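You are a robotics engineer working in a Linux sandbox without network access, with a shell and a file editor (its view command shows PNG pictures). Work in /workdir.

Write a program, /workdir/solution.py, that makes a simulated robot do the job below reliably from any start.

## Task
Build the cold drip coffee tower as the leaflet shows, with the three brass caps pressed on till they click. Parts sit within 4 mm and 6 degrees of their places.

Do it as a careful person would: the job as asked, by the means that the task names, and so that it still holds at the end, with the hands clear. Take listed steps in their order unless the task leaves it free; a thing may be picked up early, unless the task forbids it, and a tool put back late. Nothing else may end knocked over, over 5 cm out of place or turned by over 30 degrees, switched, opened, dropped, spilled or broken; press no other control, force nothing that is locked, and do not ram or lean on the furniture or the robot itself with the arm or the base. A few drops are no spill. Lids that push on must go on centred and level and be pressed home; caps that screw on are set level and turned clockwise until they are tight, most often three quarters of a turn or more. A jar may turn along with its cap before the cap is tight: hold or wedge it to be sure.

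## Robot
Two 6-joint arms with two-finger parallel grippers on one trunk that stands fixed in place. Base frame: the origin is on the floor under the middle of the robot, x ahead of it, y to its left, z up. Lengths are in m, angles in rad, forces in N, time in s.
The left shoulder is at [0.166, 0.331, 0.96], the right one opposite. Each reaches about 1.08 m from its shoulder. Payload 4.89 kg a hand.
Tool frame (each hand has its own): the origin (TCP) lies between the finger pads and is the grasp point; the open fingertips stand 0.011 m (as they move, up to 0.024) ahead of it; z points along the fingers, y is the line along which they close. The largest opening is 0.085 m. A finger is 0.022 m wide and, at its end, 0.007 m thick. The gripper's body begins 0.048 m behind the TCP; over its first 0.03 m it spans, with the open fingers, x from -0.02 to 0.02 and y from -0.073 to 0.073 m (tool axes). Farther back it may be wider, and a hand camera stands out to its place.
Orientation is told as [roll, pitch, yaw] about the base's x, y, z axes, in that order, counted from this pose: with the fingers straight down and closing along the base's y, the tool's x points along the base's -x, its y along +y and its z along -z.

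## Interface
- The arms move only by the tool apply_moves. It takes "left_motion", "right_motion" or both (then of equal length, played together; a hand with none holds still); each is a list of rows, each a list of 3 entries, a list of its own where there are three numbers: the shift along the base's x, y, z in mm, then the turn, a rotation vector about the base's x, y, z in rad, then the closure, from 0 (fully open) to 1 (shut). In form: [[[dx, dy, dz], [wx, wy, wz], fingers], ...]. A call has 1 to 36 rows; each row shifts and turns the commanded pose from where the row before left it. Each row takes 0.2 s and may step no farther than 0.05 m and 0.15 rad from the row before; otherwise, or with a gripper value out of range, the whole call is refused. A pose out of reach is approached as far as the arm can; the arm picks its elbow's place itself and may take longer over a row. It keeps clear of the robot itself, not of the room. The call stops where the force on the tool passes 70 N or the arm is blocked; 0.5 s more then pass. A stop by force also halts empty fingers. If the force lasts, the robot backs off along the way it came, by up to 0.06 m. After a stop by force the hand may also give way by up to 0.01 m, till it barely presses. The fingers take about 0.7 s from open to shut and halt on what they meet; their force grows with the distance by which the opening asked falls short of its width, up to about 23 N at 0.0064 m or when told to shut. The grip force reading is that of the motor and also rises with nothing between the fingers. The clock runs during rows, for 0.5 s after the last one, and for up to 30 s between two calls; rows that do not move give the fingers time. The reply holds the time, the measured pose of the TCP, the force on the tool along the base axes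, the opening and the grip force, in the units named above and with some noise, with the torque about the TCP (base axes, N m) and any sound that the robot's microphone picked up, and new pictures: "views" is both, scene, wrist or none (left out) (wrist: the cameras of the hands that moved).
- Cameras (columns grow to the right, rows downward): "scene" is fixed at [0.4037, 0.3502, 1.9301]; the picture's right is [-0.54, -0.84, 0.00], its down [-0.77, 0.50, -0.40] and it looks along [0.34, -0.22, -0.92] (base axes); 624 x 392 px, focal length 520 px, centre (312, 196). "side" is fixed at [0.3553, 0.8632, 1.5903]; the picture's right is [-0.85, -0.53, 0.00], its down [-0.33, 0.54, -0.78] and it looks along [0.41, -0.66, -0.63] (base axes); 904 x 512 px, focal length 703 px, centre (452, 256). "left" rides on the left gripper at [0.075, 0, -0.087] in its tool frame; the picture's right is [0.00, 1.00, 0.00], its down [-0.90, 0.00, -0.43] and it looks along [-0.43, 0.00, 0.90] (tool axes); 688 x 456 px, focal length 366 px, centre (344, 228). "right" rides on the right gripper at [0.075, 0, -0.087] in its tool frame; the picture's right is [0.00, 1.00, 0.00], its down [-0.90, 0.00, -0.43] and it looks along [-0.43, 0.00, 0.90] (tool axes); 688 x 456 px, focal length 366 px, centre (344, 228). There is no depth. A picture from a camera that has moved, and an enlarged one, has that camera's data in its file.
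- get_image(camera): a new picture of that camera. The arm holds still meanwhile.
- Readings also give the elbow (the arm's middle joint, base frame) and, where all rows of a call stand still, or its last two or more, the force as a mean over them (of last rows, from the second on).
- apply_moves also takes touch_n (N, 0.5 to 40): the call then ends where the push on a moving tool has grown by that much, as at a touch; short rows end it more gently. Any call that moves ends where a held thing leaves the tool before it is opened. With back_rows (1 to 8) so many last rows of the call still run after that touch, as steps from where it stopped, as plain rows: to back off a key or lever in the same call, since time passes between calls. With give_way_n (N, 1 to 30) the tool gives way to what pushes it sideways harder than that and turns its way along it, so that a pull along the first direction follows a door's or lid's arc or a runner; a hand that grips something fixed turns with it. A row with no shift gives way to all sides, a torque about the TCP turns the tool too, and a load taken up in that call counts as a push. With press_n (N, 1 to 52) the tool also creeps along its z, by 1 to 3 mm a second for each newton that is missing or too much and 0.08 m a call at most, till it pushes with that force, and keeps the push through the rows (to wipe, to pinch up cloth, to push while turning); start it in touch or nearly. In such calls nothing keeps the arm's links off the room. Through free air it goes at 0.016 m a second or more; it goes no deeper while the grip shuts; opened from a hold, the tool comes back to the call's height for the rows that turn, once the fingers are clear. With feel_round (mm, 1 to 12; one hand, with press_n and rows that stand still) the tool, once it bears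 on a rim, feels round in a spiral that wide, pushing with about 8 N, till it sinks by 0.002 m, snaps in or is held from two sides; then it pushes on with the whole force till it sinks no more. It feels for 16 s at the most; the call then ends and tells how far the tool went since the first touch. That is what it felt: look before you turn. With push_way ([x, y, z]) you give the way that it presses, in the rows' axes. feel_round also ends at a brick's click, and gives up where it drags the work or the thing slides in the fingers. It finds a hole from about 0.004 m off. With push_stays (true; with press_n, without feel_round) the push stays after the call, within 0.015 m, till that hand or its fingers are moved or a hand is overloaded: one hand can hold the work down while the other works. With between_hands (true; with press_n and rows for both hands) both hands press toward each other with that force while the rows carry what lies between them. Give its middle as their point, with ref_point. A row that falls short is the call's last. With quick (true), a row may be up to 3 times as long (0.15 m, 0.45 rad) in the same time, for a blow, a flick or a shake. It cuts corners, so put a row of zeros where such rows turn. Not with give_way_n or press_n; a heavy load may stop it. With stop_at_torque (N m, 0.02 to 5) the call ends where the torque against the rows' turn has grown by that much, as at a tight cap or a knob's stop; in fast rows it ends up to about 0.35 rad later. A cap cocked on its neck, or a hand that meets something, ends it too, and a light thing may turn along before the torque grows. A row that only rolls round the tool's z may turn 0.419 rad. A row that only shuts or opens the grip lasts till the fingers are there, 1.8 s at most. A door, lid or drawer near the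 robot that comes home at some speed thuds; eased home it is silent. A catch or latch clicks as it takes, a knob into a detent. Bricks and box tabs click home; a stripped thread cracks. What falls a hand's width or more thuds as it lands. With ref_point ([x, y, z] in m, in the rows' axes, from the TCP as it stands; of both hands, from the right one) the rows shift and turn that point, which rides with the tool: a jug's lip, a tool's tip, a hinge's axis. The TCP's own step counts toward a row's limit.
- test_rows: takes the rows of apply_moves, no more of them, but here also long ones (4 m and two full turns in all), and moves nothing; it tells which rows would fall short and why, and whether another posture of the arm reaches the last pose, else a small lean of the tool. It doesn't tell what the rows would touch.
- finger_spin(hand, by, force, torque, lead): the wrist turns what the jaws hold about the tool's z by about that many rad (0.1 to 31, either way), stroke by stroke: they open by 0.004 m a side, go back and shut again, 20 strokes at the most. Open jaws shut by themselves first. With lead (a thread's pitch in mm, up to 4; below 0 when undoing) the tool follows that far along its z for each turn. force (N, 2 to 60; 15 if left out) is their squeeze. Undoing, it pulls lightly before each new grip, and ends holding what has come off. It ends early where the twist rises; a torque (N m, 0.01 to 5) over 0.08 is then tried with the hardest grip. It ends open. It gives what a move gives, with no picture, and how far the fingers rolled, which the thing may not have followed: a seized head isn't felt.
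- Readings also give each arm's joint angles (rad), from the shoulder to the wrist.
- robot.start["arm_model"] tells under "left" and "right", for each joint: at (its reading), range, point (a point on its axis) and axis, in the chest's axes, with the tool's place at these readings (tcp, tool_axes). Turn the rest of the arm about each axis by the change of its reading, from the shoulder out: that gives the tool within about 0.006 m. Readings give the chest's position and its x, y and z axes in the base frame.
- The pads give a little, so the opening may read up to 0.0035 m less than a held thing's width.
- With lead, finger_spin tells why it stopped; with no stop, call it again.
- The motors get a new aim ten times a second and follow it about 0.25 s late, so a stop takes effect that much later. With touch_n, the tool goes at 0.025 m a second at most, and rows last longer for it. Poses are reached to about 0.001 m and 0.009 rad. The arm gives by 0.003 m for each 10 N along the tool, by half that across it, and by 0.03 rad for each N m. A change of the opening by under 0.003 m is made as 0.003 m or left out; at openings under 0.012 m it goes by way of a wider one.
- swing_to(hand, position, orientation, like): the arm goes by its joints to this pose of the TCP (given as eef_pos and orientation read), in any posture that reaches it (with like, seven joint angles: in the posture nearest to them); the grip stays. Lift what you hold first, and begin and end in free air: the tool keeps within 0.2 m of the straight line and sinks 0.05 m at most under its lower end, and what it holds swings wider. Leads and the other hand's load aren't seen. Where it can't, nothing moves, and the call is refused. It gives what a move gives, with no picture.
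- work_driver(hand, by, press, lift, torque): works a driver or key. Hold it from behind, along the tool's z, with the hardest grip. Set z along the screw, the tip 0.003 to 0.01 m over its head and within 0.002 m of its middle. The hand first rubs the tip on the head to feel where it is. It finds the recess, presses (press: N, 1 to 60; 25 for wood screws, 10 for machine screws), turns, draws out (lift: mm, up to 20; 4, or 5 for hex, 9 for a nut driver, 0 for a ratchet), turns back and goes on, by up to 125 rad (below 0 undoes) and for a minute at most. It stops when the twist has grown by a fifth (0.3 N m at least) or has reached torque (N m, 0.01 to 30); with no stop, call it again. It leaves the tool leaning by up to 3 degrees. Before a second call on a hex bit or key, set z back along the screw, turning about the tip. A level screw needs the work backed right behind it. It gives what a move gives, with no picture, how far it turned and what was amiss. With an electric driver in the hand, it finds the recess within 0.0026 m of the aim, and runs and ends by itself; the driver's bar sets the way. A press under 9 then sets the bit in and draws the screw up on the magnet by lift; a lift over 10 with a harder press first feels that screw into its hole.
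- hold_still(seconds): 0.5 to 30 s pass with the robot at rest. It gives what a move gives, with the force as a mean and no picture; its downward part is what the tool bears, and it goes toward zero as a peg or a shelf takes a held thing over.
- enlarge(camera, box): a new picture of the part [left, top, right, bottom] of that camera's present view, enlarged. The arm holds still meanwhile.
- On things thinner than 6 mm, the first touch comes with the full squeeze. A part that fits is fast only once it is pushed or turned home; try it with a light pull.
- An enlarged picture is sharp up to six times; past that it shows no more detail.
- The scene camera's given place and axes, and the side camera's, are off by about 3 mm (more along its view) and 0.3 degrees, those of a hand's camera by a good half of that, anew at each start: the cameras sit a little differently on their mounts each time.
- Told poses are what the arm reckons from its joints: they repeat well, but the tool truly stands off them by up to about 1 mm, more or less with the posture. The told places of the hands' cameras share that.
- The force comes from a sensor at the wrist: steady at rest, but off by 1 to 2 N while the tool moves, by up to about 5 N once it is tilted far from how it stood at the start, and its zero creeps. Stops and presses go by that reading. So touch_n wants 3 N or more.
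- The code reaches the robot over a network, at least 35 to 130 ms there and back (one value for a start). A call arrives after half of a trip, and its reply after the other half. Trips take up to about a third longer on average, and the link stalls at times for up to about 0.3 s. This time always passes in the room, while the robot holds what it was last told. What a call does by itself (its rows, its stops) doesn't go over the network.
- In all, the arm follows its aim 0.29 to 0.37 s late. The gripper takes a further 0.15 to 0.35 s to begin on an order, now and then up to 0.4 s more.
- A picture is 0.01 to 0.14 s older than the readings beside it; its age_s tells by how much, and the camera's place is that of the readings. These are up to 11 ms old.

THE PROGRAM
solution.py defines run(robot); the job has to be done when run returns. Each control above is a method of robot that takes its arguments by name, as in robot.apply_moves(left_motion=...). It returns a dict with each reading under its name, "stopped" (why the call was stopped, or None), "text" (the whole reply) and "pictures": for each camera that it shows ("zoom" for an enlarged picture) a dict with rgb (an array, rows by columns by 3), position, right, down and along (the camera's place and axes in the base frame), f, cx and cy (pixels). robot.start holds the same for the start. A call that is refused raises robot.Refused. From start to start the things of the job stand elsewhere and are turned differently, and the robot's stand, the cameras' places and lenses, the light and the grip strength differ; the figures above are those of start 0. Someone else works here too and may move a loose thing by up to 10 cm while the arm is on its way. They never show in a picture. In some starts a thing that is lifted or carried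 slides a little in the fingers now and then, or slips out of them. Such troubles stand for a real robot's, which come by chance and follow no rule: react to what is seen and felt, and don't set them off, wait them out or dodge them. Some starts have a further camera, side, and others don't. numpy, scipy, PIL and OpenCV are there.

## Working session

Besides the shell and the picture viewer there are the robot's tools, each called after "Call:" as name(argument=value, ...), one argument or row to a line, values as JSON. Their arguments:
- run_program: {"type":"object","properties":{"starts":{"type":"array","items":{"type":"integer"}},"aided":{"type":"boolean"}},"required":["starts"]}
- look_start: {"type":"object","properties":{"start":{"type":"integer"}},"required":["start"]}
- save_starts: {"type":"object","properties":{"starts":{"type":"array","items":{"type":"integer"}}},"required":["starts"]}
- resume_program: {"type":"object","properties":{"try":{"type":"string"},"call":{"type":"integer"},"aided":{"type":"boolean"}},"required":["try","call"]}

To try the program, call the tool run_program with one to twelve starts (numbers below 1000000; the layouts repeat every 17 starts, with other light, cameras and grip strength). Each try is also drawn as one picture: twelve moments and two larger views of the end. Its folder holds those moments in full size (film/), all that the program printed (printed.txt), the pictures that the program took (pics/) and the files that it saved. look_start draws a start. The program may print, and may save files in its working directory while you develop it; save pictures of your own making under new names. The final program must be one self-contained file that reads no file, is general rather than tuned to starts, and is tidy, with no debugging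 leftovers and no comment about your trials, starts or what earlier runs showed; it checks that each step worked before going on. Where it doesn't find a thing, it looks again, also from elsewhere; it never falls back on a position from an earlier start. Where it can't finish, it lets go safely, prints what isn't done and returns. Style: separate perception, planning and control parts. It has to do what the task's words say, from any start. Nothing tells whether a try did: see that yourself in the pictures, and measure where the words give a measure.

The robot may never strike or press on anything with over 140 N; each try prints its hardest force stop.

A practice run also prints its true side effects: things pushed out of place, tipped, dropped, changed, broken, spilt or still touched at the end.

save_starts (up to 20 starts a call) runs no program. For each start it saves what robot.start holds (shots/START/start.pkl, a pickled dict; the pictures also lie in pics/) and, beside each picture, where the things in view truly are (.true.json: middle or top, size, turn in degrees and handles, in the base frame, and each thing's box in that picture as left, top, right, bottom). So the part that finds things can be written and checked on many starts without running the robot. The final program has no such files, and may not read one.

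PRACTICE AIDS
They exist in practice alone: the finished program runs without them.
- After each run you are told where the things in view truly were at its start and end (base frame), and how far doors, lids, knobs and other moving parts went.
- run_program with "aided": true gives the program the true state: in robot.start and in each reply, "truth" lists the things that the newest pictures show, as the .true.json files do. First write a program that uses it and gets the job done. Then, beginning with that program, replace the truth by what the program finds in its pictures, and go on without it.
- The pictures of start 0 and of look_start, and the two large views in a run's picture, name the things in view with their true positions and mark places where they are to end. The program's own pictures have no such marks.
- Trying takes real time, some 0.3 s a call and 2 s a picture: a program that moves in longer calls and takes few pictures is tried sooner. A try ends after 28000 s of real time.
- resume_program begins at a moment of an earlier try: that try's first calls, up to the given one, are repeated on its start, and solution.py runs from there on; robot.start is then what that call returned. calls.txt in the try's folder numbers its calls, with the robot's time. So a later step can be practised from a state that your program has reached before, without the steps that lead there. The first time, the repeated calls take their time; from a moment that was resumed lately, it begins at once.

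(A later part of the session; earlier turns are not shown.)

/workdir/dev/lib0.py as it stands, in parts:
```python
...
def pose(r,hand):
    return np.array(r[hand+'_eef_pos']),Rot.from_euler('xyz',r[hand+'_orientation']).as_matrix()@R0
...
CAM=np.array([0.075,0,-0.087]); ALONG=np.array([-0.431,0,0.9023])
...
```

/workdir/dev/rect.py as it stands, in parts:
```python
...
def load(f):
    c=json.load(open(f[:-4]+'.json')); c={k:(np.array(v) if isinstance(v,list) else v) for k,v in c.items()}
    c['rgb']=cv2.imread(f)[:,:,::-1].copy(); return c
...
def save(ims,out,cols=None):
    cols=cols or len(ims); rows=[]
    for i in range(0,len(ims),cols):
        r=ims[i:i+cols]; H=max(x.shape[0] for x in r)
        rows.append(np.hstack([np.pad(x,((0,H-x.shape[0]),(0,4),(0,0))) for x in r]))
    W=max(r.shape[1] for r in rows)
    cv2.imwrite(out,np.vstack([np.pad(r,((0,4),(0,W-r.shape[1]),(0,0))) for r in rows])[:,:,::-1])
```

Call:
run_program(
  starts=[0,1,2,3,4,5,6,7,8],
)

```text
start 0: the program ran to its end; ended at 12 s after 9 calls; force stops 0; side effects: none; picture: runs/007_start0/film.png
truly, at the start (base frame, m): tower base middle [0.841, 0.058, 0.757], turned -89.0 degrees; long post middle [0.775, 0.49, 0.831], turned -90.0 degrees; short post middle [0.775, 0.43, 0.816], turned -90.0 degrees; long post middle [0.835, 0.49, 0.831], turned -90.0 degrees; short post middle [0.835, 0.43, 0.816], turned -90.0 degrees; long post middle [0.895, 0.49, 0.831], turned -90.0 degrees; short post middle [0.895, 0.43, 0.816], turned -90.0 degrees; tower plate middle [0.75, 0.27, 0.771], turned -90.0 degrees; tower plate middle [0.96, 0.27, 0.771], turned 90.0 degrees; carafe middle [0.671, -0.061, 0.781], turned 166.0 degrees; drip funnel middle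 [0.95, -0.35, 0.808], turned -90.0 degrees; coffee chamber middle [0.783, -0.164, 0.78], turned -28.0 degrees; filter sieve middle [0.869, -0.29, 0.771], turned -26.0 degrees; drip spreader middle [0.8, -0.412, 0.752], turned 67.0 degrees; water globe middle [0.95, -0.165, 0.833], turned -90.0 degrees; globe stopper middle [0.643, -0.325, 0.749], turned -101.0 degrees
truly, at the end (base frame, m): tower base middle [0.841, 0.058, 0.757], turned -89.0 degrees; long post middle [0.775, 0.49, 0.831], turned -90.0 degrees; short post middle [0.775, 0.43, 0.816], turned -90.0 degrees; long post middle [0.835, 0.49, 0.831], turned -90.0 degrees; short post middle [0.835, 0.43, 0.816], turned -90.0 degrees; long post middle [0.895, 0.49, 0.831], turned -90.0 degrees; short post middle [0.895, 0.43, 0.816], turned -90.0 degrees; tower plate middle [0.75, 0.27, 0.771], turned -90.0 degrees; tower plate middle [0.96, 0.27, 0.771], turned 90.0 degrees; carafe middle [0.671, -0.061, 0.781], turned 166.0 degrees; drip funnel middle [0.95, -0.35, 0.808], turned -90.0 degrees; coffee chamber middle [0.783, -0.164, 0.78], turned -28.0 degrees; filter sieve middle [0.869, -0.29, 0.771], turned -26.0 degrees; drip spreader middle [0.8, -0.412, 0.752], turned 67.0 degrees; water globe middle [0.95, -0.165, 0.833], turned -90.0 degrees; globe stopper middle [0.643, -0.325, 0.749], turned -101.0 degrees
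real 29.044933795928955 1798292369.541078

start 1: the program ran to its end; ended at 13 s after 9 calls; force stops 0; side effects: none; picture: runs/007_start1/film.png
truly, at the start (base frame, m): tower base middle [0.841, 0.142, 0.757], turned -86.0 degrees; long post middle [0.775, 0.59, 0.831], turned -90.0 degrees; short post middle [0.775, 0.53, 0.816], turned -90.0 degrees; long post middle [0.835, 0.59, 0.831], turned -90.0 degrees; short post middle [0.835, 0.53, 0.816], turned -90.0 degrees; long post middle [0.895, 0.59, 0.831], turned -90.0 degrees; short post middle [0.895, 0.53, 0.816], turned -90.0 degrees; tower plate middle [0.75, 0.37, 0.771], turned -90.0 degrees; tower plate middle [0.96, 0.37, 0.771], turned 90.0 degrees; carafe middle [0.676, 0.117, 0.781], turned -4.0 degrees; drip funnel middle [0.95, -0.25, 0.808], turned -90.0 degrees; coffee chamber middle [0.753, -0.265, 0.78], turned -148.0 degrees; filter sieve middle [1.052, -0.258, 0.771], turned 86.0 degrees; drip spreader middle [0.824, -0.377, 0.752], turned -79.0 degrees; water globe middle [0.95, -0.065, 0.833], turned -90.0 degrees; globe stopper middle [0.763, -0.09, 0.749], turned -21.0 degrees
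truly, at the end (base frame, m): tower base middle [0.841, 0.142, 0.757], turned -86.0 degrees; long post middle [0.775, 0.59, 0.831], turned -90.0 degrees; short post middle [0.775, 0.53, 0.816], turned -90.0 degrees; long post middle [0.835, 0.59, 0.831], turned -90.0 degrees; short post middle [0.835, 0.53, 0.816], turned -90.0 degrees; long post middle [0.895, 0.59, 0.831], turned -90.0 degrees; short post middle [0.895, 0.53, 0.816], turned -90.0 degrees; tower plate middle [0.75, 0.37, 0.771], turned -90.0 degrees; tower plate middle [0.96, 0.37, 0.771], turned 90.0 degrees; carafe middle [0.676, 0.117, 0.781], turned -4.0 degrees; drip funnel middle [0.95, -0.25, 0.808], turned -90.0 degrees; coffee chamber middle [0.753, -0.265, 0.78], turned -148.0 degrees; filter sieve middle [1.052, -0.258, 0.771], turned 86.0 degrees; drip spreader middle [0.824, -0.377, 0.752], turned -79.0 degrees; water globe middle [0.95, -0.065, 0.833], turned -90.0 degrees; globe stopper middle [0.763, -0.09, 0.749], turned -21.0 degrees
real 29.46026849746704 1798292369.027025

start 2: the program ran to its end; ended at 13 s after 9 calls; force stops 0; side effects: none; picture: runs/007_start2/film.png
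truly, at the start (base frame, m): tower base middle [0.812, 0.005, 0.757], turned -175.0 degrees; long post middle [0.775, 0.44, 0.831], turned -90.0 degrees; short post middle [0.775, 0.38, 0.816], turned -90.0 degrees; long post middle [0.835, 0.44, 0.831], turned -90.0 degrees; short post middle [0.835, 0.38, 0.816], turned -90.0 degrees; long post middle [0.895, 0.44, 0.831], turned -90.0 degrees; short post middle [0.895, 0.38, 0.816], turned -90.0 degrees; tower plate middle [0.75, 0.22, 0.771], turned -90.0 degrees; tower plate middle [0.96, 0.22, 0.771], turned 90.0 degrees; carafe middle [0.716, -0.236, 0.781], turned -109.0 degrees; drip funnel middle [0.95, -0.4, 0.808], turned -90.0 degrees; coffee chamber middle [0.849, -0.23, 0.78], turned -97.0 degrees; filter sieve middle [0.818, -0.488, 0.771], turned 169.0 degrees; drip spreader middle [0.85, -0.399, 0.752], turned 71.0 degrees; water globe middle [0.95, -0.215, 0.833], turned -90.0 degrees; globe stopper middle [0.695, -0.479, 0.749], turned 76.0 degrees
truly, at the end (base frame, m): tower base middle [0.812, 0.005, 0.757], turned -175.0 degrees; long post middle [0.775, 0.44, 0.831], turned -90.0 degrees; short post middle [0.775, 0.38, 0.816], turned -90.0 degrees; long post middle [0.835, 0.44, 0.831], turned -90.0 degrees; short post middle [0.835, 0.38, 0.816], turned -90.0 degrees; long post middle [0.895, 0.44, 0.831], turned -90.0 degrees; short post middle [0.895, 0.38, 0.816], turned -90.0 degrees; tower plate middle [0.75, 0.22, 0.771], turned -90.0 degrees; tower plate middle [0.96, 0.22, 0.771], turned 90.0 degrees; carafe middle [0.716, -0.236, 0.781], turned -109.0 degrees; drip funnel middle [0.95, -0.4, 0.808], turned -90.0 degrees; coffee chamber middle [0.849, -0.23, 0.78], turned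 -97.0 degrees; filter sieve middle [0.818, -0.488, 0.771], turned 169.0 degrees; drip spreader middle [0.85, -0.399, 0.752], turned 71.0 degrees; water globe middle [0.95, -0.215, 0.833], turned -90.0 degrees; globe stopper middle [0.695, -0.479, 0.749], turned 76.0 degrees
real 24.86338233947754 1798292401.98216

start 3: the program ran to its end; ended at 14 s after 9 calls; force stops 0; side effects: none; picture: runs/007_start3/film.png
truly, at the start (base frame, m): tower base middle [0.853, 0.08, 0.757], turned -90.0 degrees; long post middle [0.775, 0.54, 0.831], turned -90.0 degrees; short post middle [0.775, 0.48, 0.816], turned -90.0 degrees; long post middle [0.835, 0.54, 0.831], turned -90.0 degrees; short post middle [0.835, 0.48, 0.816], turned -90.0 degrees; long post middle [0.895, 0.54, 0.831], turned -90.0 degrees; short post middle [0.895, 0.48, 0.816], turned -90.0 degrees; tower plate middle [0.75, 0.32, 0.771], turned -90.0 degrees; tower plate middle [0.96, 0.32, 0.771], turned 90.0 degrees; carafe middle [0.675, 0.089, 0.781], turned 117.0 degrees; drip funnel middle [0.95, -0.3, 0.808], turned -90.0 degrees; coffee chamber middle [0.813, -0.408, 0.78], turned 86.0 degrees; filter sieve middle [0.714, -0.11, 0.771], turned -178.0 degrees; drip spreader middle [0.714, -0.41, 0.752], turned 60.0 degrees; water globe middle [0.95, -0.115, 0.833], turned -90.0 degrees; globe stopper middle [0.683, -0.321, 0.749], turned -81.0 degrees
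truly, at the end (base frame, m): tower base middle [0.853, 0.08, 0.757], turned -90.0 degrees; long post middle [0.775, 0.54, 0.831], turned -90.0 degrees; short post middle [0.775, 0.48, 0.816], turned -90.0 degrees; long post middle [0.835, 0.54, 0.831], turned -90.0 degrees; short post middle [0.835, 0.48, 0.816], turned -90.0 degrees; long post middle [0.895, 0.54, 0.831], turned -90.0 degrees; short post middle [0.895, 0.48, 0.816], turned -90.0 degrees; tower plate middle [0.75, 0.32, 0.771], turned -90.0 degrees; tower plate middle [0.96, 0.32, 0.771], turned 90.0 degrees; carafe middle [0.675, 0.089, 0.781], turned 117.0 degrees; drip funnel middle [0.95, -0.3, 0.808], turned -90.0 degrees; coffee chamber middle [0.813, -0.408, 0.78], turned 86.0 degrees; filter sieve middle [0.714, -0.11, 0.771], turned -178.0 degrees; drip spreader middle [0.714, -0.41, 0.752], turned 60.0 degrees; water globe middle [0.95, -0.115, 0.833], turned -90.0 degrees; globe stopper middle [0.683, -0.321, 0.749], turned -81.0 degrees
real 31.456956148147583 1798292370.0036657

start 4: the program ran to its end; ended at 12 s after 9 calls; force stops 0; side effects: none; picture: runs/007_start4/film.png
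truly, at the start (base frame, m): tower base middle [0.886, 0.042, 0.757], turned 7.0 degrees; long post middle [0.775, 0.49, 0.831], turned -90.0 degrees; short post middle [0.775, 0.43, 0.816], turned -90.0 degrees; long post middle [0.835, 0.49, 0.831], turned -90.0 degrees; short post middle [0.835, 0.43, 0.816], turned -90.0 degrees; long post middle [0.895, 0.49, 0.831], turned -90.0 degrees; short post middle [0.895, 0.43, 0.816], turned -90.0 degrees; tower plate middle [0.75, 0.27, 0.771], turned -90.0 degrees; tower plate middle [0.96, 0.27, 0.771], turned 90.0 degrees; carafe middle [0.707, -0.193, 0.781], turned -23.0 degrees; drip funnel middle [0.95, -0.35, 0.808], turned -90.0 degrees; coffee chamber middle [0.95, -0.265, 0.801], turned -90.0 degrees; filter sieve middle [1.028, -0.441, 0.771], turned 91.0 degrees; drip spreader middle [0.836, -0.421, 0.752], turned 51.0 degrees; water globe middle [0.95, -0.165, 0.833], turned -90.0 degrees; globe stopper middle [0.81, -0.268, 0.749], turned -27.0 degrees
truly, at the end (base frame, m): tower base middle [0.886, 0.042, 0.757], turned 7.0 degrees; long post middle [0.775, 0.49, 0.831], turned -90.0 degrees; short post middle [0.775, 0.43, 0.816], turned -90.0 degrees; long post middle [0.835, 0.49, 0.831], turned -90.0 degrees; short post middle [0.835, 0.43, 0.816], turned -90.0 degrees; long post middle [0.895, 0.49, 0.831], turned -90.0 degrees; short post middle [0.895, 0.43, 0.816], turned -90.0 degrees; tower plate middle [0.75, 0.27, 0.771], turned -90.0 degrees; tower plate middle [0.96, 0.27, 0.771], turned 90.0 degrees; carafe middle [0.707, -0.193, 0.781], turned -23.0 degrees; drip funnel middle [0.95, -0.35, 0.808], turned -90.0 degrees; coffee chamber middle [0.95, -0.265, 0.801], turned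 -90.0 degrees; filter sieve middle [1.028, -0.441, 0.771], turned 91.0 degrees; drip spreader middle [0.836, -0.421, 0.752], turned 51.0 degrees; water globe middle [0.95, -0.165, 0.833], turned -90.0 degrees; globe stopper middle [0.81, -0.268, 0.749], turned -27.0 degrees
real 33.52281069755554 1798292328.9686544

start 5: the program ran to its end; ended at 12 s after 9 calls; force stops 0; side effects: none; picture: runs/007_start5/film.png
truly, at the start (base frame, m): tower base middle [0.88, 0.05, 0.757], turned -82.0 degrees; long post middle [0.775, 0.49, 0.831], turned -90.0 degrees; short post middle [0.775, 0.43, 0.816], turned -90.0 degrees; long post middle [0.835, 0.49, 0.831], turned -90.0 degrees; short post middle [0.835, 0.43, 0.816], turned -90.0 degrees; long post middle [0.895, 0.49, 0.831], turned -90.0 degrees; short post middle [0.895, 0.43, 0.816], turned -90.0 degrees; tower plate middle [0.75, 0.27, 0.771], turned -90.0 degrees; tower plate middle [0.96, 0.27, 0.771], turned 90.0 degrees; carafe middle [0.833, -0.134, 0.781], turned 49.0 degrees; drip funnel middle [0.95, -0.35, 0.808], turned -90.0 degrees; coffee chamber middle [0.95, -0.265, 0.801], turned -90.0 degrees; filter sieve middle [0.828, -0.258, 0.771], turned -88.0 degrees; drip spreader middle [1.024, -0.397, 0.752], turned 41.0 degrees; water globe middle [0.95, -0.165, 0.833], turned -90.0 degrees; globe stopper middle [0.684, -0.248, 0.749], turned -7.0 degrees
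truly, at the end (base frame, m): tower base middle [0.88, 0.05, 0.757], turned -82.0 degrees; long post middle [0.775, 0.49, 0.831], turned -90.0 degrees; short post middle [0.775, 0.43, 0.816], turned -90.0 degrees; long post middle [0.835, 0.49, 0.831], turned -90.0 degrees; short post middle [0.835, 0.43, 0.816], turned -90.0 degrees; long post middle [0.895, 0.49, 0.831], turned -90.0 degrees; short post middle [0.895, 0.43, 0.816], turned -90.0 degrees; tower plate middle [0.75, 0.27, 0.771], turned -90.0 degrees; tower plate middle [0.96, 0.27, 0.771], turned 90.0 degrees; carafe middle [0.833, -0.134, 0.781], turned 49.0 degrees; drip funnel middle [0.95, -0.35, 0.808], turned -90.0 degrees; coffee chamber middle [0.95, -0.265, 0.801], turned -90.0 degrees; filter sieve middle [0.828, -0.258, 0.771], turned -88.0 degrees; drip spreader middle [1.024, -0.397, 0.752], turned 41.0 degrees; water globe middle [0.95, -0.165, 0.833], turned -90.0 degrees; globe stopper middle [0.684, -0.248, 0.749], turned -7.0 degrees
real 32.06764101982117 1798292329.1496735

start 6: the program ran to its end; ended at 12 s after 9 calls; force stops 0; side effects: none; picture: runs/007_start6/film.png
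truly, at the start (base frame, m): tower base middle [0.849, -0.039, 0.757], turned -83.0 degrees; long post middle [0.775, 0.44, 0.831], turned -90.0 degrees; short post middle [0.775, 0.38, 0.816], turned -90.0 degrees; long post middle [0.835, 0.44, 0.831], turned -90.0 degrees; short post middle [0.835, 0.38, 0.816], turned -90.0 degrees; long post middle [0.895, 0.44, 0.831], turned -90.0 degrees; short post middle [0.895, 0.38, 0.816], turned -90.0 degrees; tower plate middle [0.75, 0.22, 0.771], turned -90.0 degrees; tower plate middle [0.96, 0.22, 0.771], turned 90.0 degrees; carafe middle [0.858, -0.518, 0.781], turned 77.0 degrees; drip funnel middle [0.95, -0.4, 0.808], turned -90.0 degrees; coffee chamber middle [0.85, -0.402, 0.78], turned 24.0 degrees; filter sieve middle [0.752, -0.277, 0.771], turned -79.0 degrees; drip spreader middle [0.652, -0.226, 0.752], turned -166.0 degrees; water globe middle [0.95, -0.215, 0.833], turned -90.0 degrees; globe stopper middle [0.722, -0.386, 0.749], turned -155.0 degrees
truly, at the end (base frame, m): tower base middle [0.849, -0.039, 0.757], turned -83.0 degrees; long post middle [0.775, 0.44, 0.831], turned -90.0 degrees; short post middle [0.775, 0.38, 0.816], turned -90.0 degrees; long post middle [0.835, 0.44, 0.831], turned -90.0 degrees; short post middle [0.835, 0.38, 0.816], turned -90.0 degrees; long post middle [0.895, 0.44, 0.831], turned -90.0 degrees; short post middle [0.895, 0.38, 0.816], turned -90.0 degrees; tower plate middle [0.75, 0.22, 0.771], turned -90.0 degrees; tower plate middle [0.96, 0.22, 0.771], turned 90.0 degrees; carafe middle [0.858, -0.518, 0.781], turned 77.0 degrees; drip funnel middle [0.95, -0.4, 0.808], turned -90.0 degrees; coffee chamber middle [0.85, -0.402, 0.78], turned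 24.0 degrees; filter sieve middle [0.752, -0.277, 0.771], turned -79.0 degrees; drip spreader middle [0.652, -0.226, 0.752], turned -166.0 degrees; water globe middle [0.95, -0.215, 0.833], turned -90.0 degrees; globe stopper middle [0.722, -0.386, 0.749], turned -155.0 degrees
real 31.179368495941162 1798292327.8715498

start 7: the program ran to its end; ended at 13 s after 9 calls; force stops 0; side effects: none; picture: runs/007_start7/film.png
truly, at the start (base frame, m): tower base middle [0.873, -0.066, 0.757], turned -75.0 degrees; long post middle [0.775, 0.39, 0.831], turned -90.0 degrees; short post middle [0.775, 0.33, 0.816], turned -90.0 degrees; long post middle [0.835, 0.39, 0.831], turned -90.0 degrees; short post middle [0.835, 0.33, 0.816], turned -90.0 degrees; long post middle [0.895, 0.39, 0.831], turned -90.0 degrees; short post middle [0.895, 0.33, 0.816], turned -90.0 degrees; tower plate middle [0.75, 0.17, 0.771], turned -90.0 degrees; tower plate middle [0.96, 0.17, 0.771], turned 90.0 degrees; carafe middle [0.839, -0.286, 0.781], turned -114.0 degrees; drip funnel middle [0.95, -0.45, 0.808], turned -90.0 degrees; coffee chamber middle [1.07, -0.444, 0.78], turned 18.0 degrees; filter sieve middle [0.831, -0.475, 0.771], turned 170.0 degrees; drip spreader middle [0.837, -0.57, 0.752], turned 34.0 degrees; water globe middle [0.95, -0.265, 0.833], turned -90.0 degrees; globe stopper middle [0.633, -0.366, 0.749], turned -141.0 degrees
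truly, at the end (base frame, m): tower base middle [0.873, -0.066, 0.757], turned -75.0 degrees; long post middle [0.775, 0.39, 0.831], turned -90.0 degrees; short post middle [0.775, 0.33, 0.816], turned -90.0 degrees; long post middle [0.835, 0.39, 0.831], turned -90.0 degrees; short post middle [0.835, 0.33, 0.816], turned -90.0 degrees; long post middle [0.895, 0.39, 0.831], turned -90.0 degrees; short post middle [0.895, 0.33, 0.816], turned -90.0 degrees; tower plate middle [0.75, 0.17, 0.771], turned -90.0 degrees; tower plate middle [0.96, 0.17, 0.771], turned 90.0 degrees; carafe middle [0.839, -0.286, 0.781], turned -114.0 degrees; drip funnel middle [0.95, -0.45, 0.808], turned -90.0 degrees; coffee chamber middle [1.07, -0.444, 0.78], turned 18.0 degrees; filter sieve middle [0.831, -0.475, 0.771], turned 170.0 degrees; drip spreader middle [0.837, -0.57, 0.752], turned 34.0 degrees; water globe middle [0.95, -0.265, 0.833], turned -90.0 degrees; globe stopper middle [0.633, -0.366, 0.749], turned -141.0 degrees
real 29.70929527282715 1798292369.6125464

start 8: the program ran to its end; ended at 12 s after 9 calls; force stops 0; side effects: none; picture: runs/007_start8/film.png
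truly, at the start (base frame, m): tower base middle [0.858, 0.055, 0.757], turned -97.0 degrees; long post middle [0.775, 0.49, 0.831], turned -90.0 degrees; short post middle [0.775, 0.43, 0.816], turned -90.0 degrees; long post middle [0.835, 0.49, 0.831], turned -90.0 degrees; short post middle [0.835, 0.43, 0.816], turned -90.0 degrees; long post middle [0.895, 0.49, 0.831], turned -90.0 degrees; short post middle [0.895, 0.43, 0.816], turned -90.0 degrees; tower plate middle [0.75, 0.27, 0.771], turned -90.0 degrees; tower plate middle [0.96, 0.27, 0.771], turned 90.0 degrees; carafe middle [0.806, -0.237, 0.781], turned -65.0 degrees; drip funnel middle [0.95, -0.35, 0.808], turned -90.0 degrees; coffee chamber middle [0.95, -0.265, 0.801], turned -90.0 degrees; filter sieve middle [0.931, -0.478, 0.771], turned -131.0 degrees; drip spreader middle [0.682, -0.307, 0.752], turned 56.0 degrees; water globe middle [0.95, -0.165, 0.833], turned -90.0 degrees; globe stopper middle [0.827, -0.364, 0.749], turned 142.0 degrees
truly, at the end (base frame, m): tower base middle [0.858, 0.055, 0.757], turned -97.0 degrees; long post middle [0.775, 0.49, 0.831], turned -90.0 degrees; short post middle [0.775, 0.43, 0.816], turned -90.0 degrees; long post middle [0.835, 0.49, 0.831], turned -90.0 degrees; short post middle [0.835, 0.43, 0.816], turned -90.0 degrees; long post middle [0.895, 0.49, 0.831], turned -90.0 degrees; short post middle [0.895, 0.43, 0.816], turned -90.0 degrees; tower plate middle [0.75, 0.27, 0.771], turned -90.0 degrees; tower plate middle [0.96, 0.27, 0.771], turned 90.0 degrees; carafe middle [0.806, -0.237, 0.781], turned -65.0 degrees; drip funnel middle [0.95, -0.35, 0.808], turned -90.0 degrees; coffee chamber middle [0.95, -0.265, 0.801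], turned -90.0 degrees; filter sieve middle [0.931, -0.478, 0.771], turned -131.0 degrees; drip spreader middle [0.682, -0.307, 0.752], turned 56.0 degrees; water globe middle [0.95, -0.165, 0.833], turned -90.0 degrees; globe stopper middle [0.827, -0.364, 0.749], turned 142.0 degrees
real 34.072795152664185 1798292331.557273
```

```bash
cd /workdir; ls runs; cat runs/00[7-9]*/printed.txt runs/01*/printed.txt; ls -la runs/007*; df -h . | tail -1
```

```text
002_start0
003_start0
004_start0
005_start0
006_start0
007_start0
007_start1
007_start2
007_start3
007_start4
007_start5
007_start6
007_start7
007_start8
real 29.044933795928955 1798292369.541078
real 29.46026849746704 1798292369.027025
real 24.86338233947754 1798292401.98216
real 31.456956148147583 1798292370.0036657
real 33.52281069755554 1798292328.9686544
real 32.06764101982117 1798292329.1496735
real 31.179368495941162 1798292327.8715498
real 29.70929527282715 1798292369.6125464
real 34.072795152664185 1798292331.557273
runs/007_start0:
total 17860
drwxr-xr-x  4 agent agent     4096 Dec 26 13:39 .
drwxr-xr-x 16 agent agent     4096 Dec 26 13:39 ..
-rw-r--r--  1 agent agent      166 Jan  1  1970 calls.txt
drwxr-xr-x  2 agent agent     4096 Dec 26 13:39 film
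-rw-r--r--  1 agent agent  1154999 Jan  1  1970 film.png
-rw-r--r--  1 agent agent 17101411 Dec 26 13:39 log.pkl
drwxr-xr-x  2 agent agent     4096 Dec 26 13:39 pics
-rw-r--r--  1 agent agent       42 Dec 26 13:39 printed.txt
-rw-r--r--  1 agent agent     3785 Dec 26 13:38 solution.py

runs/007_start1:
total 17832
drwxr-xr-x  4 agent agent     4096 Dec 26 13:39 .
drwxr-xr-x 16 agent agent     4096 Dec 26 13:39 ..
-rw-r--r--  1 agent agent      166 Jan  1  1970 calls.txt
drwxr-xr-x  2 agent agent     4096 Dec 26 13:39 film
-rw-r--r--  1 agent agent  1123755 Jan  1  1970 film.png
-rw-r--r--  1 agent agent 17101411 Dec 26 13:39 log.pkl
drwxr-xr-x  2 agent agent     4096 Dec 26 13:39 pics
-rw-r--r--  1 agent agent       41 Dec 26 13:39 printed.txt
-rw-r--r--  1 agent agent     3785 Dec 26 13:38 solution.py

runs/007_start2:
total 17852
drwxr-xr-x  4 agent agent     4096 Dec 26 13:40 .
drwxr-xr-x 16 agent agent     4096 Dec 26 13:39 ..
-rw-r--r--  1 agent agent      166 Jan  1  1970 calls.txt
drwxr-xr-x  2 agent agent     4096 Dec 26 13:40 film
-rw-r--r--  1 agent agent  1145931 Jan  1  1970 film.png
-rw-r--r--  1 agent agent 17101411 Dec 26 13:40 log.pkl
drwxr-xr-x  2 agent agent     4096 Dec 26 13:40 pics
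-rw-r--r--  1 agent agent       40 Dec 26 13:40 printed.txt
-rw-r--r--  1 agent agent     3785 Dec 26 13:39 solution.py

runs/007_start3:
total 17848
drwxr-xr-x  4 agent agent     4096 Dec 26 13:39 .
drwxr-xr-x 16 agent agent     4096 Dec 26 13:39 ..
-rw-r--r--  1 agent agent      166 Jan  1  1970 calls.txt
drwxr-xr-x  2 agent agent     4096 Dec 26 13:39 film
-rw-r--r--  1 agent agent  1141941 Jan  1  1970 film.png
-rw-r--r--  1 agent agent 17101411 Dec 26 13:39 log.pkl
drwxr-xr-x  2 agent agent     4096 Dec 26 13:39 pics
-rw-r--r--  1 agent agent       43 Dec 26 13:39 printed.txt
-rw-r--r--  1 agent agent     3785 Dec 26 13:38 solution.py

runs/007_start4:
total 17820
drwxr-xr-x  4 agent agent     4096 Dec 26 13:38 .
drwxr-xr-x 16 agent agent     4096 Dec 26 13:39 ..
-rw-r--r--  1 agent agent      165 Jan  1  1970 calls.txt
drwxr-xr-x  2 agent agent     4096 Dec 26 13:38 film
-rw-r--r--  1 agent agent  1110734 Jan  1  1970 film.png
-rw-r--r--  1 agent agent 17101411 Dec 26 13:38 log.pkl
drwxr-xr-x  2 agent agent     4096 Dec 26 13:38 pics
-rw-r--r--  1 agent agent       42 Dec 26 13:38 printed.txt
-rw-r--r--  1 agent agent     3785 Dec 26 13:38 solution.py

runs/007_start5:
total 17820
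drwxr-xr-x  4 agent agent     4096 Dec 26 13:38 .
drwxr-xr-x 16 agent agent     4096 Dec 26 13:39 ..
-rw-r--r--  1 agent agent      165 Jan  1  1970 calls.txt
drwxr-xr-x  2 agent agent     4096 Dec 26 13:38 film
-rw-r--r--  1 agent agent  1112451 Jan  1  1970 film.png
-rw-r--r--  1 agent agent 17101411 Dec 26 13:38 log.pkl
drwxr-xr-x  2 agent agent     4096 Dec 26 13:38 pics
-rw-r--r--  1 agent agent       42 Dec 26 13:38 printed.txt
-rw-r--r--  1 agent agent     3785 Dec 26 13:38 solution.py

runs/007_start6:
total 17896
drwxr-xr-x  4 agent agent     4096 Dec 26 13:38 .
drwxr-xr-x 16 agent agent     4096 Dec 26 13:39 ..
-rw-r--r--  1 agent agent      165 Jan  1  1970 calls.txt
drwxr-xr-x  2 agent agent     4096 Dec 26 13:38 film
-rw-r--r--  1 agent agent  1191290 Jan  1  1970 film.png
-rw-r--r--  1 agent agent 17101411 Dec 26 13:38 log.pkl
drwxr-xr-x  2 agent agent     4096 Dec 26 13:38 pics
-rw-r--r--  1 agent agent       43 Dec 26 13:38 printed.txt
-rw-r--r--  1 agent agent     3785 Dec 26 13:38 solution.py

runs/007_start7:
total 17900
drwxr-xr-x  4 agent agent     4096 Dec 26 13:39 .
drwxr-xr-x 16 agent agent     4096 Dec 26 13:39 ..
-rw-r--r--  1 agent agent      165 Jan  1  1970 calls.txt
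drwxr-xr-x  2 agent agent     4096 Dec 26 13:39 film
-rw-r--r--  1 agent agent  1194616 Jan  1  1970 film.png
-rw-r--r--  1 agent agent 17101411 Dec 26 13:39 log.pkl
drwxr-xr-x  2 agent agent     4096 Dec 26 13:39 pics
-rw-r--r--  1 agent agent       42 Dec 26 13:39 printed.txt
-rw-r--r--  1 agent agent     3785 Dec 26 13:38 solution.py

runs/007_start8:
total 17812
drwxr-xr-x  4 agent agent     4096 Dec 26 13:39 .
drwxr-xr-x 16 agent agent     4096 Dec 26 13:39 ..
-rw-r--r--  1 agent agent      165 Jan  1  1970 calls.txt
drwxr-xr-x  2 agent agent     4096 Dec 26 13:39 film
-rw-r--r--  1 agent agent  1103457 Jan  1  1970 film.png
-rw-r--r--  1 agent agent 17101411 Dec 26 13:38 log.pkl
drwxr-xr-x  2 agent agent     4096 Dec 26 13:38 pics
-rw-r--r--  1 agent agent       42 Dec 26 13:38 printed.txt
-rw-r--r--  1 agent agent     3785 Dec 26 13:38 solution.py
/dev/vda        252G  1.8G   80G   3% /cat: 'runs/01*/printed.txt': No such file or directory
```

```bash
cd /workdir
python3 - <<'EOF'
import sys; sys.path.insert(0,'dev')
from lib0 import *
import pickle,cv2
from rect import save
np.set_printoptions(suppress=True,linewidth=200)
log=pickle.load(open('runs/007_start5/log.pkl','rb'))
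for e in log:
    h=e['cam']
    if h=='right':
        p,R=pose(e['read'],h); c=e['pic']
        print(h,p,(R.T@(c['position']-p)*1000).round(1),(R.T@c['along']).round(4),(R.T@c['right']).round(4),c['age_s'])
print([e['cam'] for e in log])
ims=[cv2.resize(e['pic']['rgb'],None,fx=0.7,fy=0.7,interpolation=cv2.INTER_AREA) for e in log[12:]]
save(ims,'/tmp/m1.png',4)
EOF
```

```text
right [ 0.6888 -0.2633  1.0044] [ 75.9  -0.1 -87.7] [-0.4303  0.0004  0.9027] [ 0.0001  1.     -0.0003] 0.043
right [ 0.4497 -0.6005  1.1004] [ 75.7   0.1 -87.5] [-0.4291  0.0013  0.9033] [ 0.0001  1.     -0.0014] 0.031
right [ 0.7008 -0.4189  1.0598] [ 76.    0.4 -87.5] [-0.4309  0.0001  0.9024] [ 0.      1.     -0.0001] 0.051
right [ 0.7193 -0.18    1.0506] [ 75.6   0.1 -87.5] [-0.4304 -0.0004  0.9026] [-0.0001  1.      0.0004] 0.027
right [ 0.8703 -0.4014  1.019 ] [ 75.9   0.2 -87.6] [-0.4302  0.0001  0.9027] [ 0.0002  1.     -0.    ] 0.026
right [ 0.5501 -0.2997  0.9211] [ 75.5   0.  -88. ] [-0.4301  0.001   0.9028] [-0.0002  1.     -0.0013] 0.033
['scene', 'right', 'left', 'side', 'scene', 'right', 'left', 'zoom', 'zoom', 'zoom', 'zoom', 'right', 'left', 'right', 'left', 'right', 'left', 'right', 'left']
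```

View /tmp/m1.png

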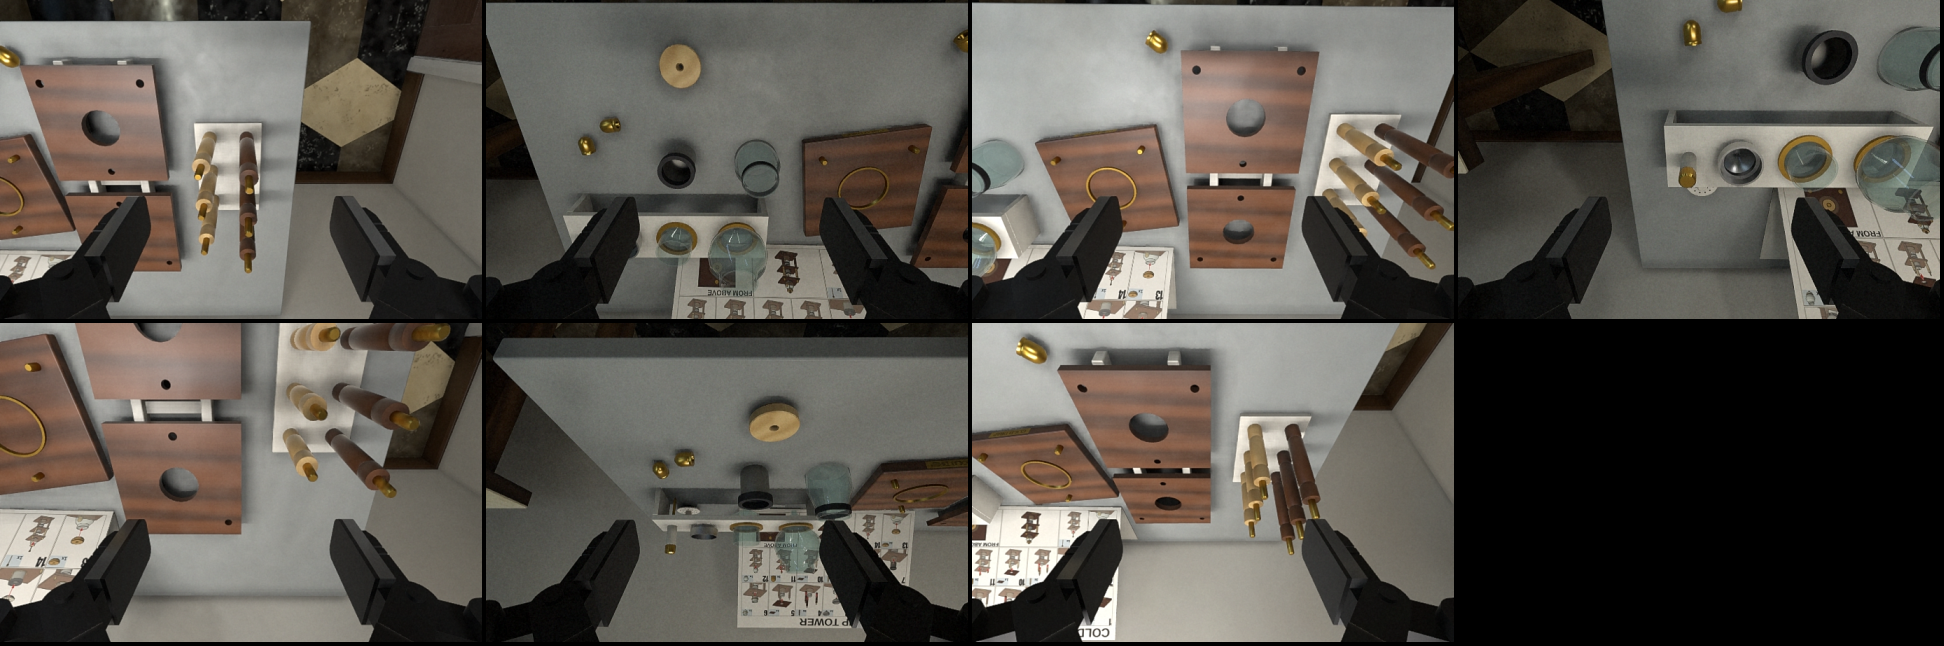

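```bash
cd /workdir; python3 - <<'EOF'
import sys; sys.path.insert(0,'dev')
from lib0 import *
import pickle,cv2
from rect import save
log=pickle.load(open('runs/007_start5/log.pkl','rb'))
ims=[]
a=0.4448
Rc=np.array([[0,1,0],[-np.cos(a),0,-np.sin(a)],[-np.sin(a),0,np.cos(a)]])
def pr(P):
    v=Rc@(np.array(P)/1000-CAM); return np.array([344+365.5*v[0]/v[2],228+365.5*v[1]/v[2]])
for k,sg in ((16,-1),(12,1),(13,1)):
    im=log[k]['pic']['rgb']; x0=100 if sg<0 else 468
    c=cv2.resize(im[270:430,x0:x0+120],None,fx=5,fy=5,interpolation=cv2.INTER_CUBIC); c=(255*(c/255.)**0.55).astype(np.uint8)
    for P in ([11,42.6,11],[11,42.6,-26.5],[-11,42.6,11],[-11,42.6,-26.5],[11,49,11],[11,49,-26.5]):
        u=(pr([P[0],sg*P[1],P[2]])-[x0,270])*5; cv2.circle(c,(int(u[0]),int(u[1])),3,(255,0,0),-1)
    ims.append(c)
save(ims,'/tmp/m1.png')
EOF
```

```text
(no output)
```

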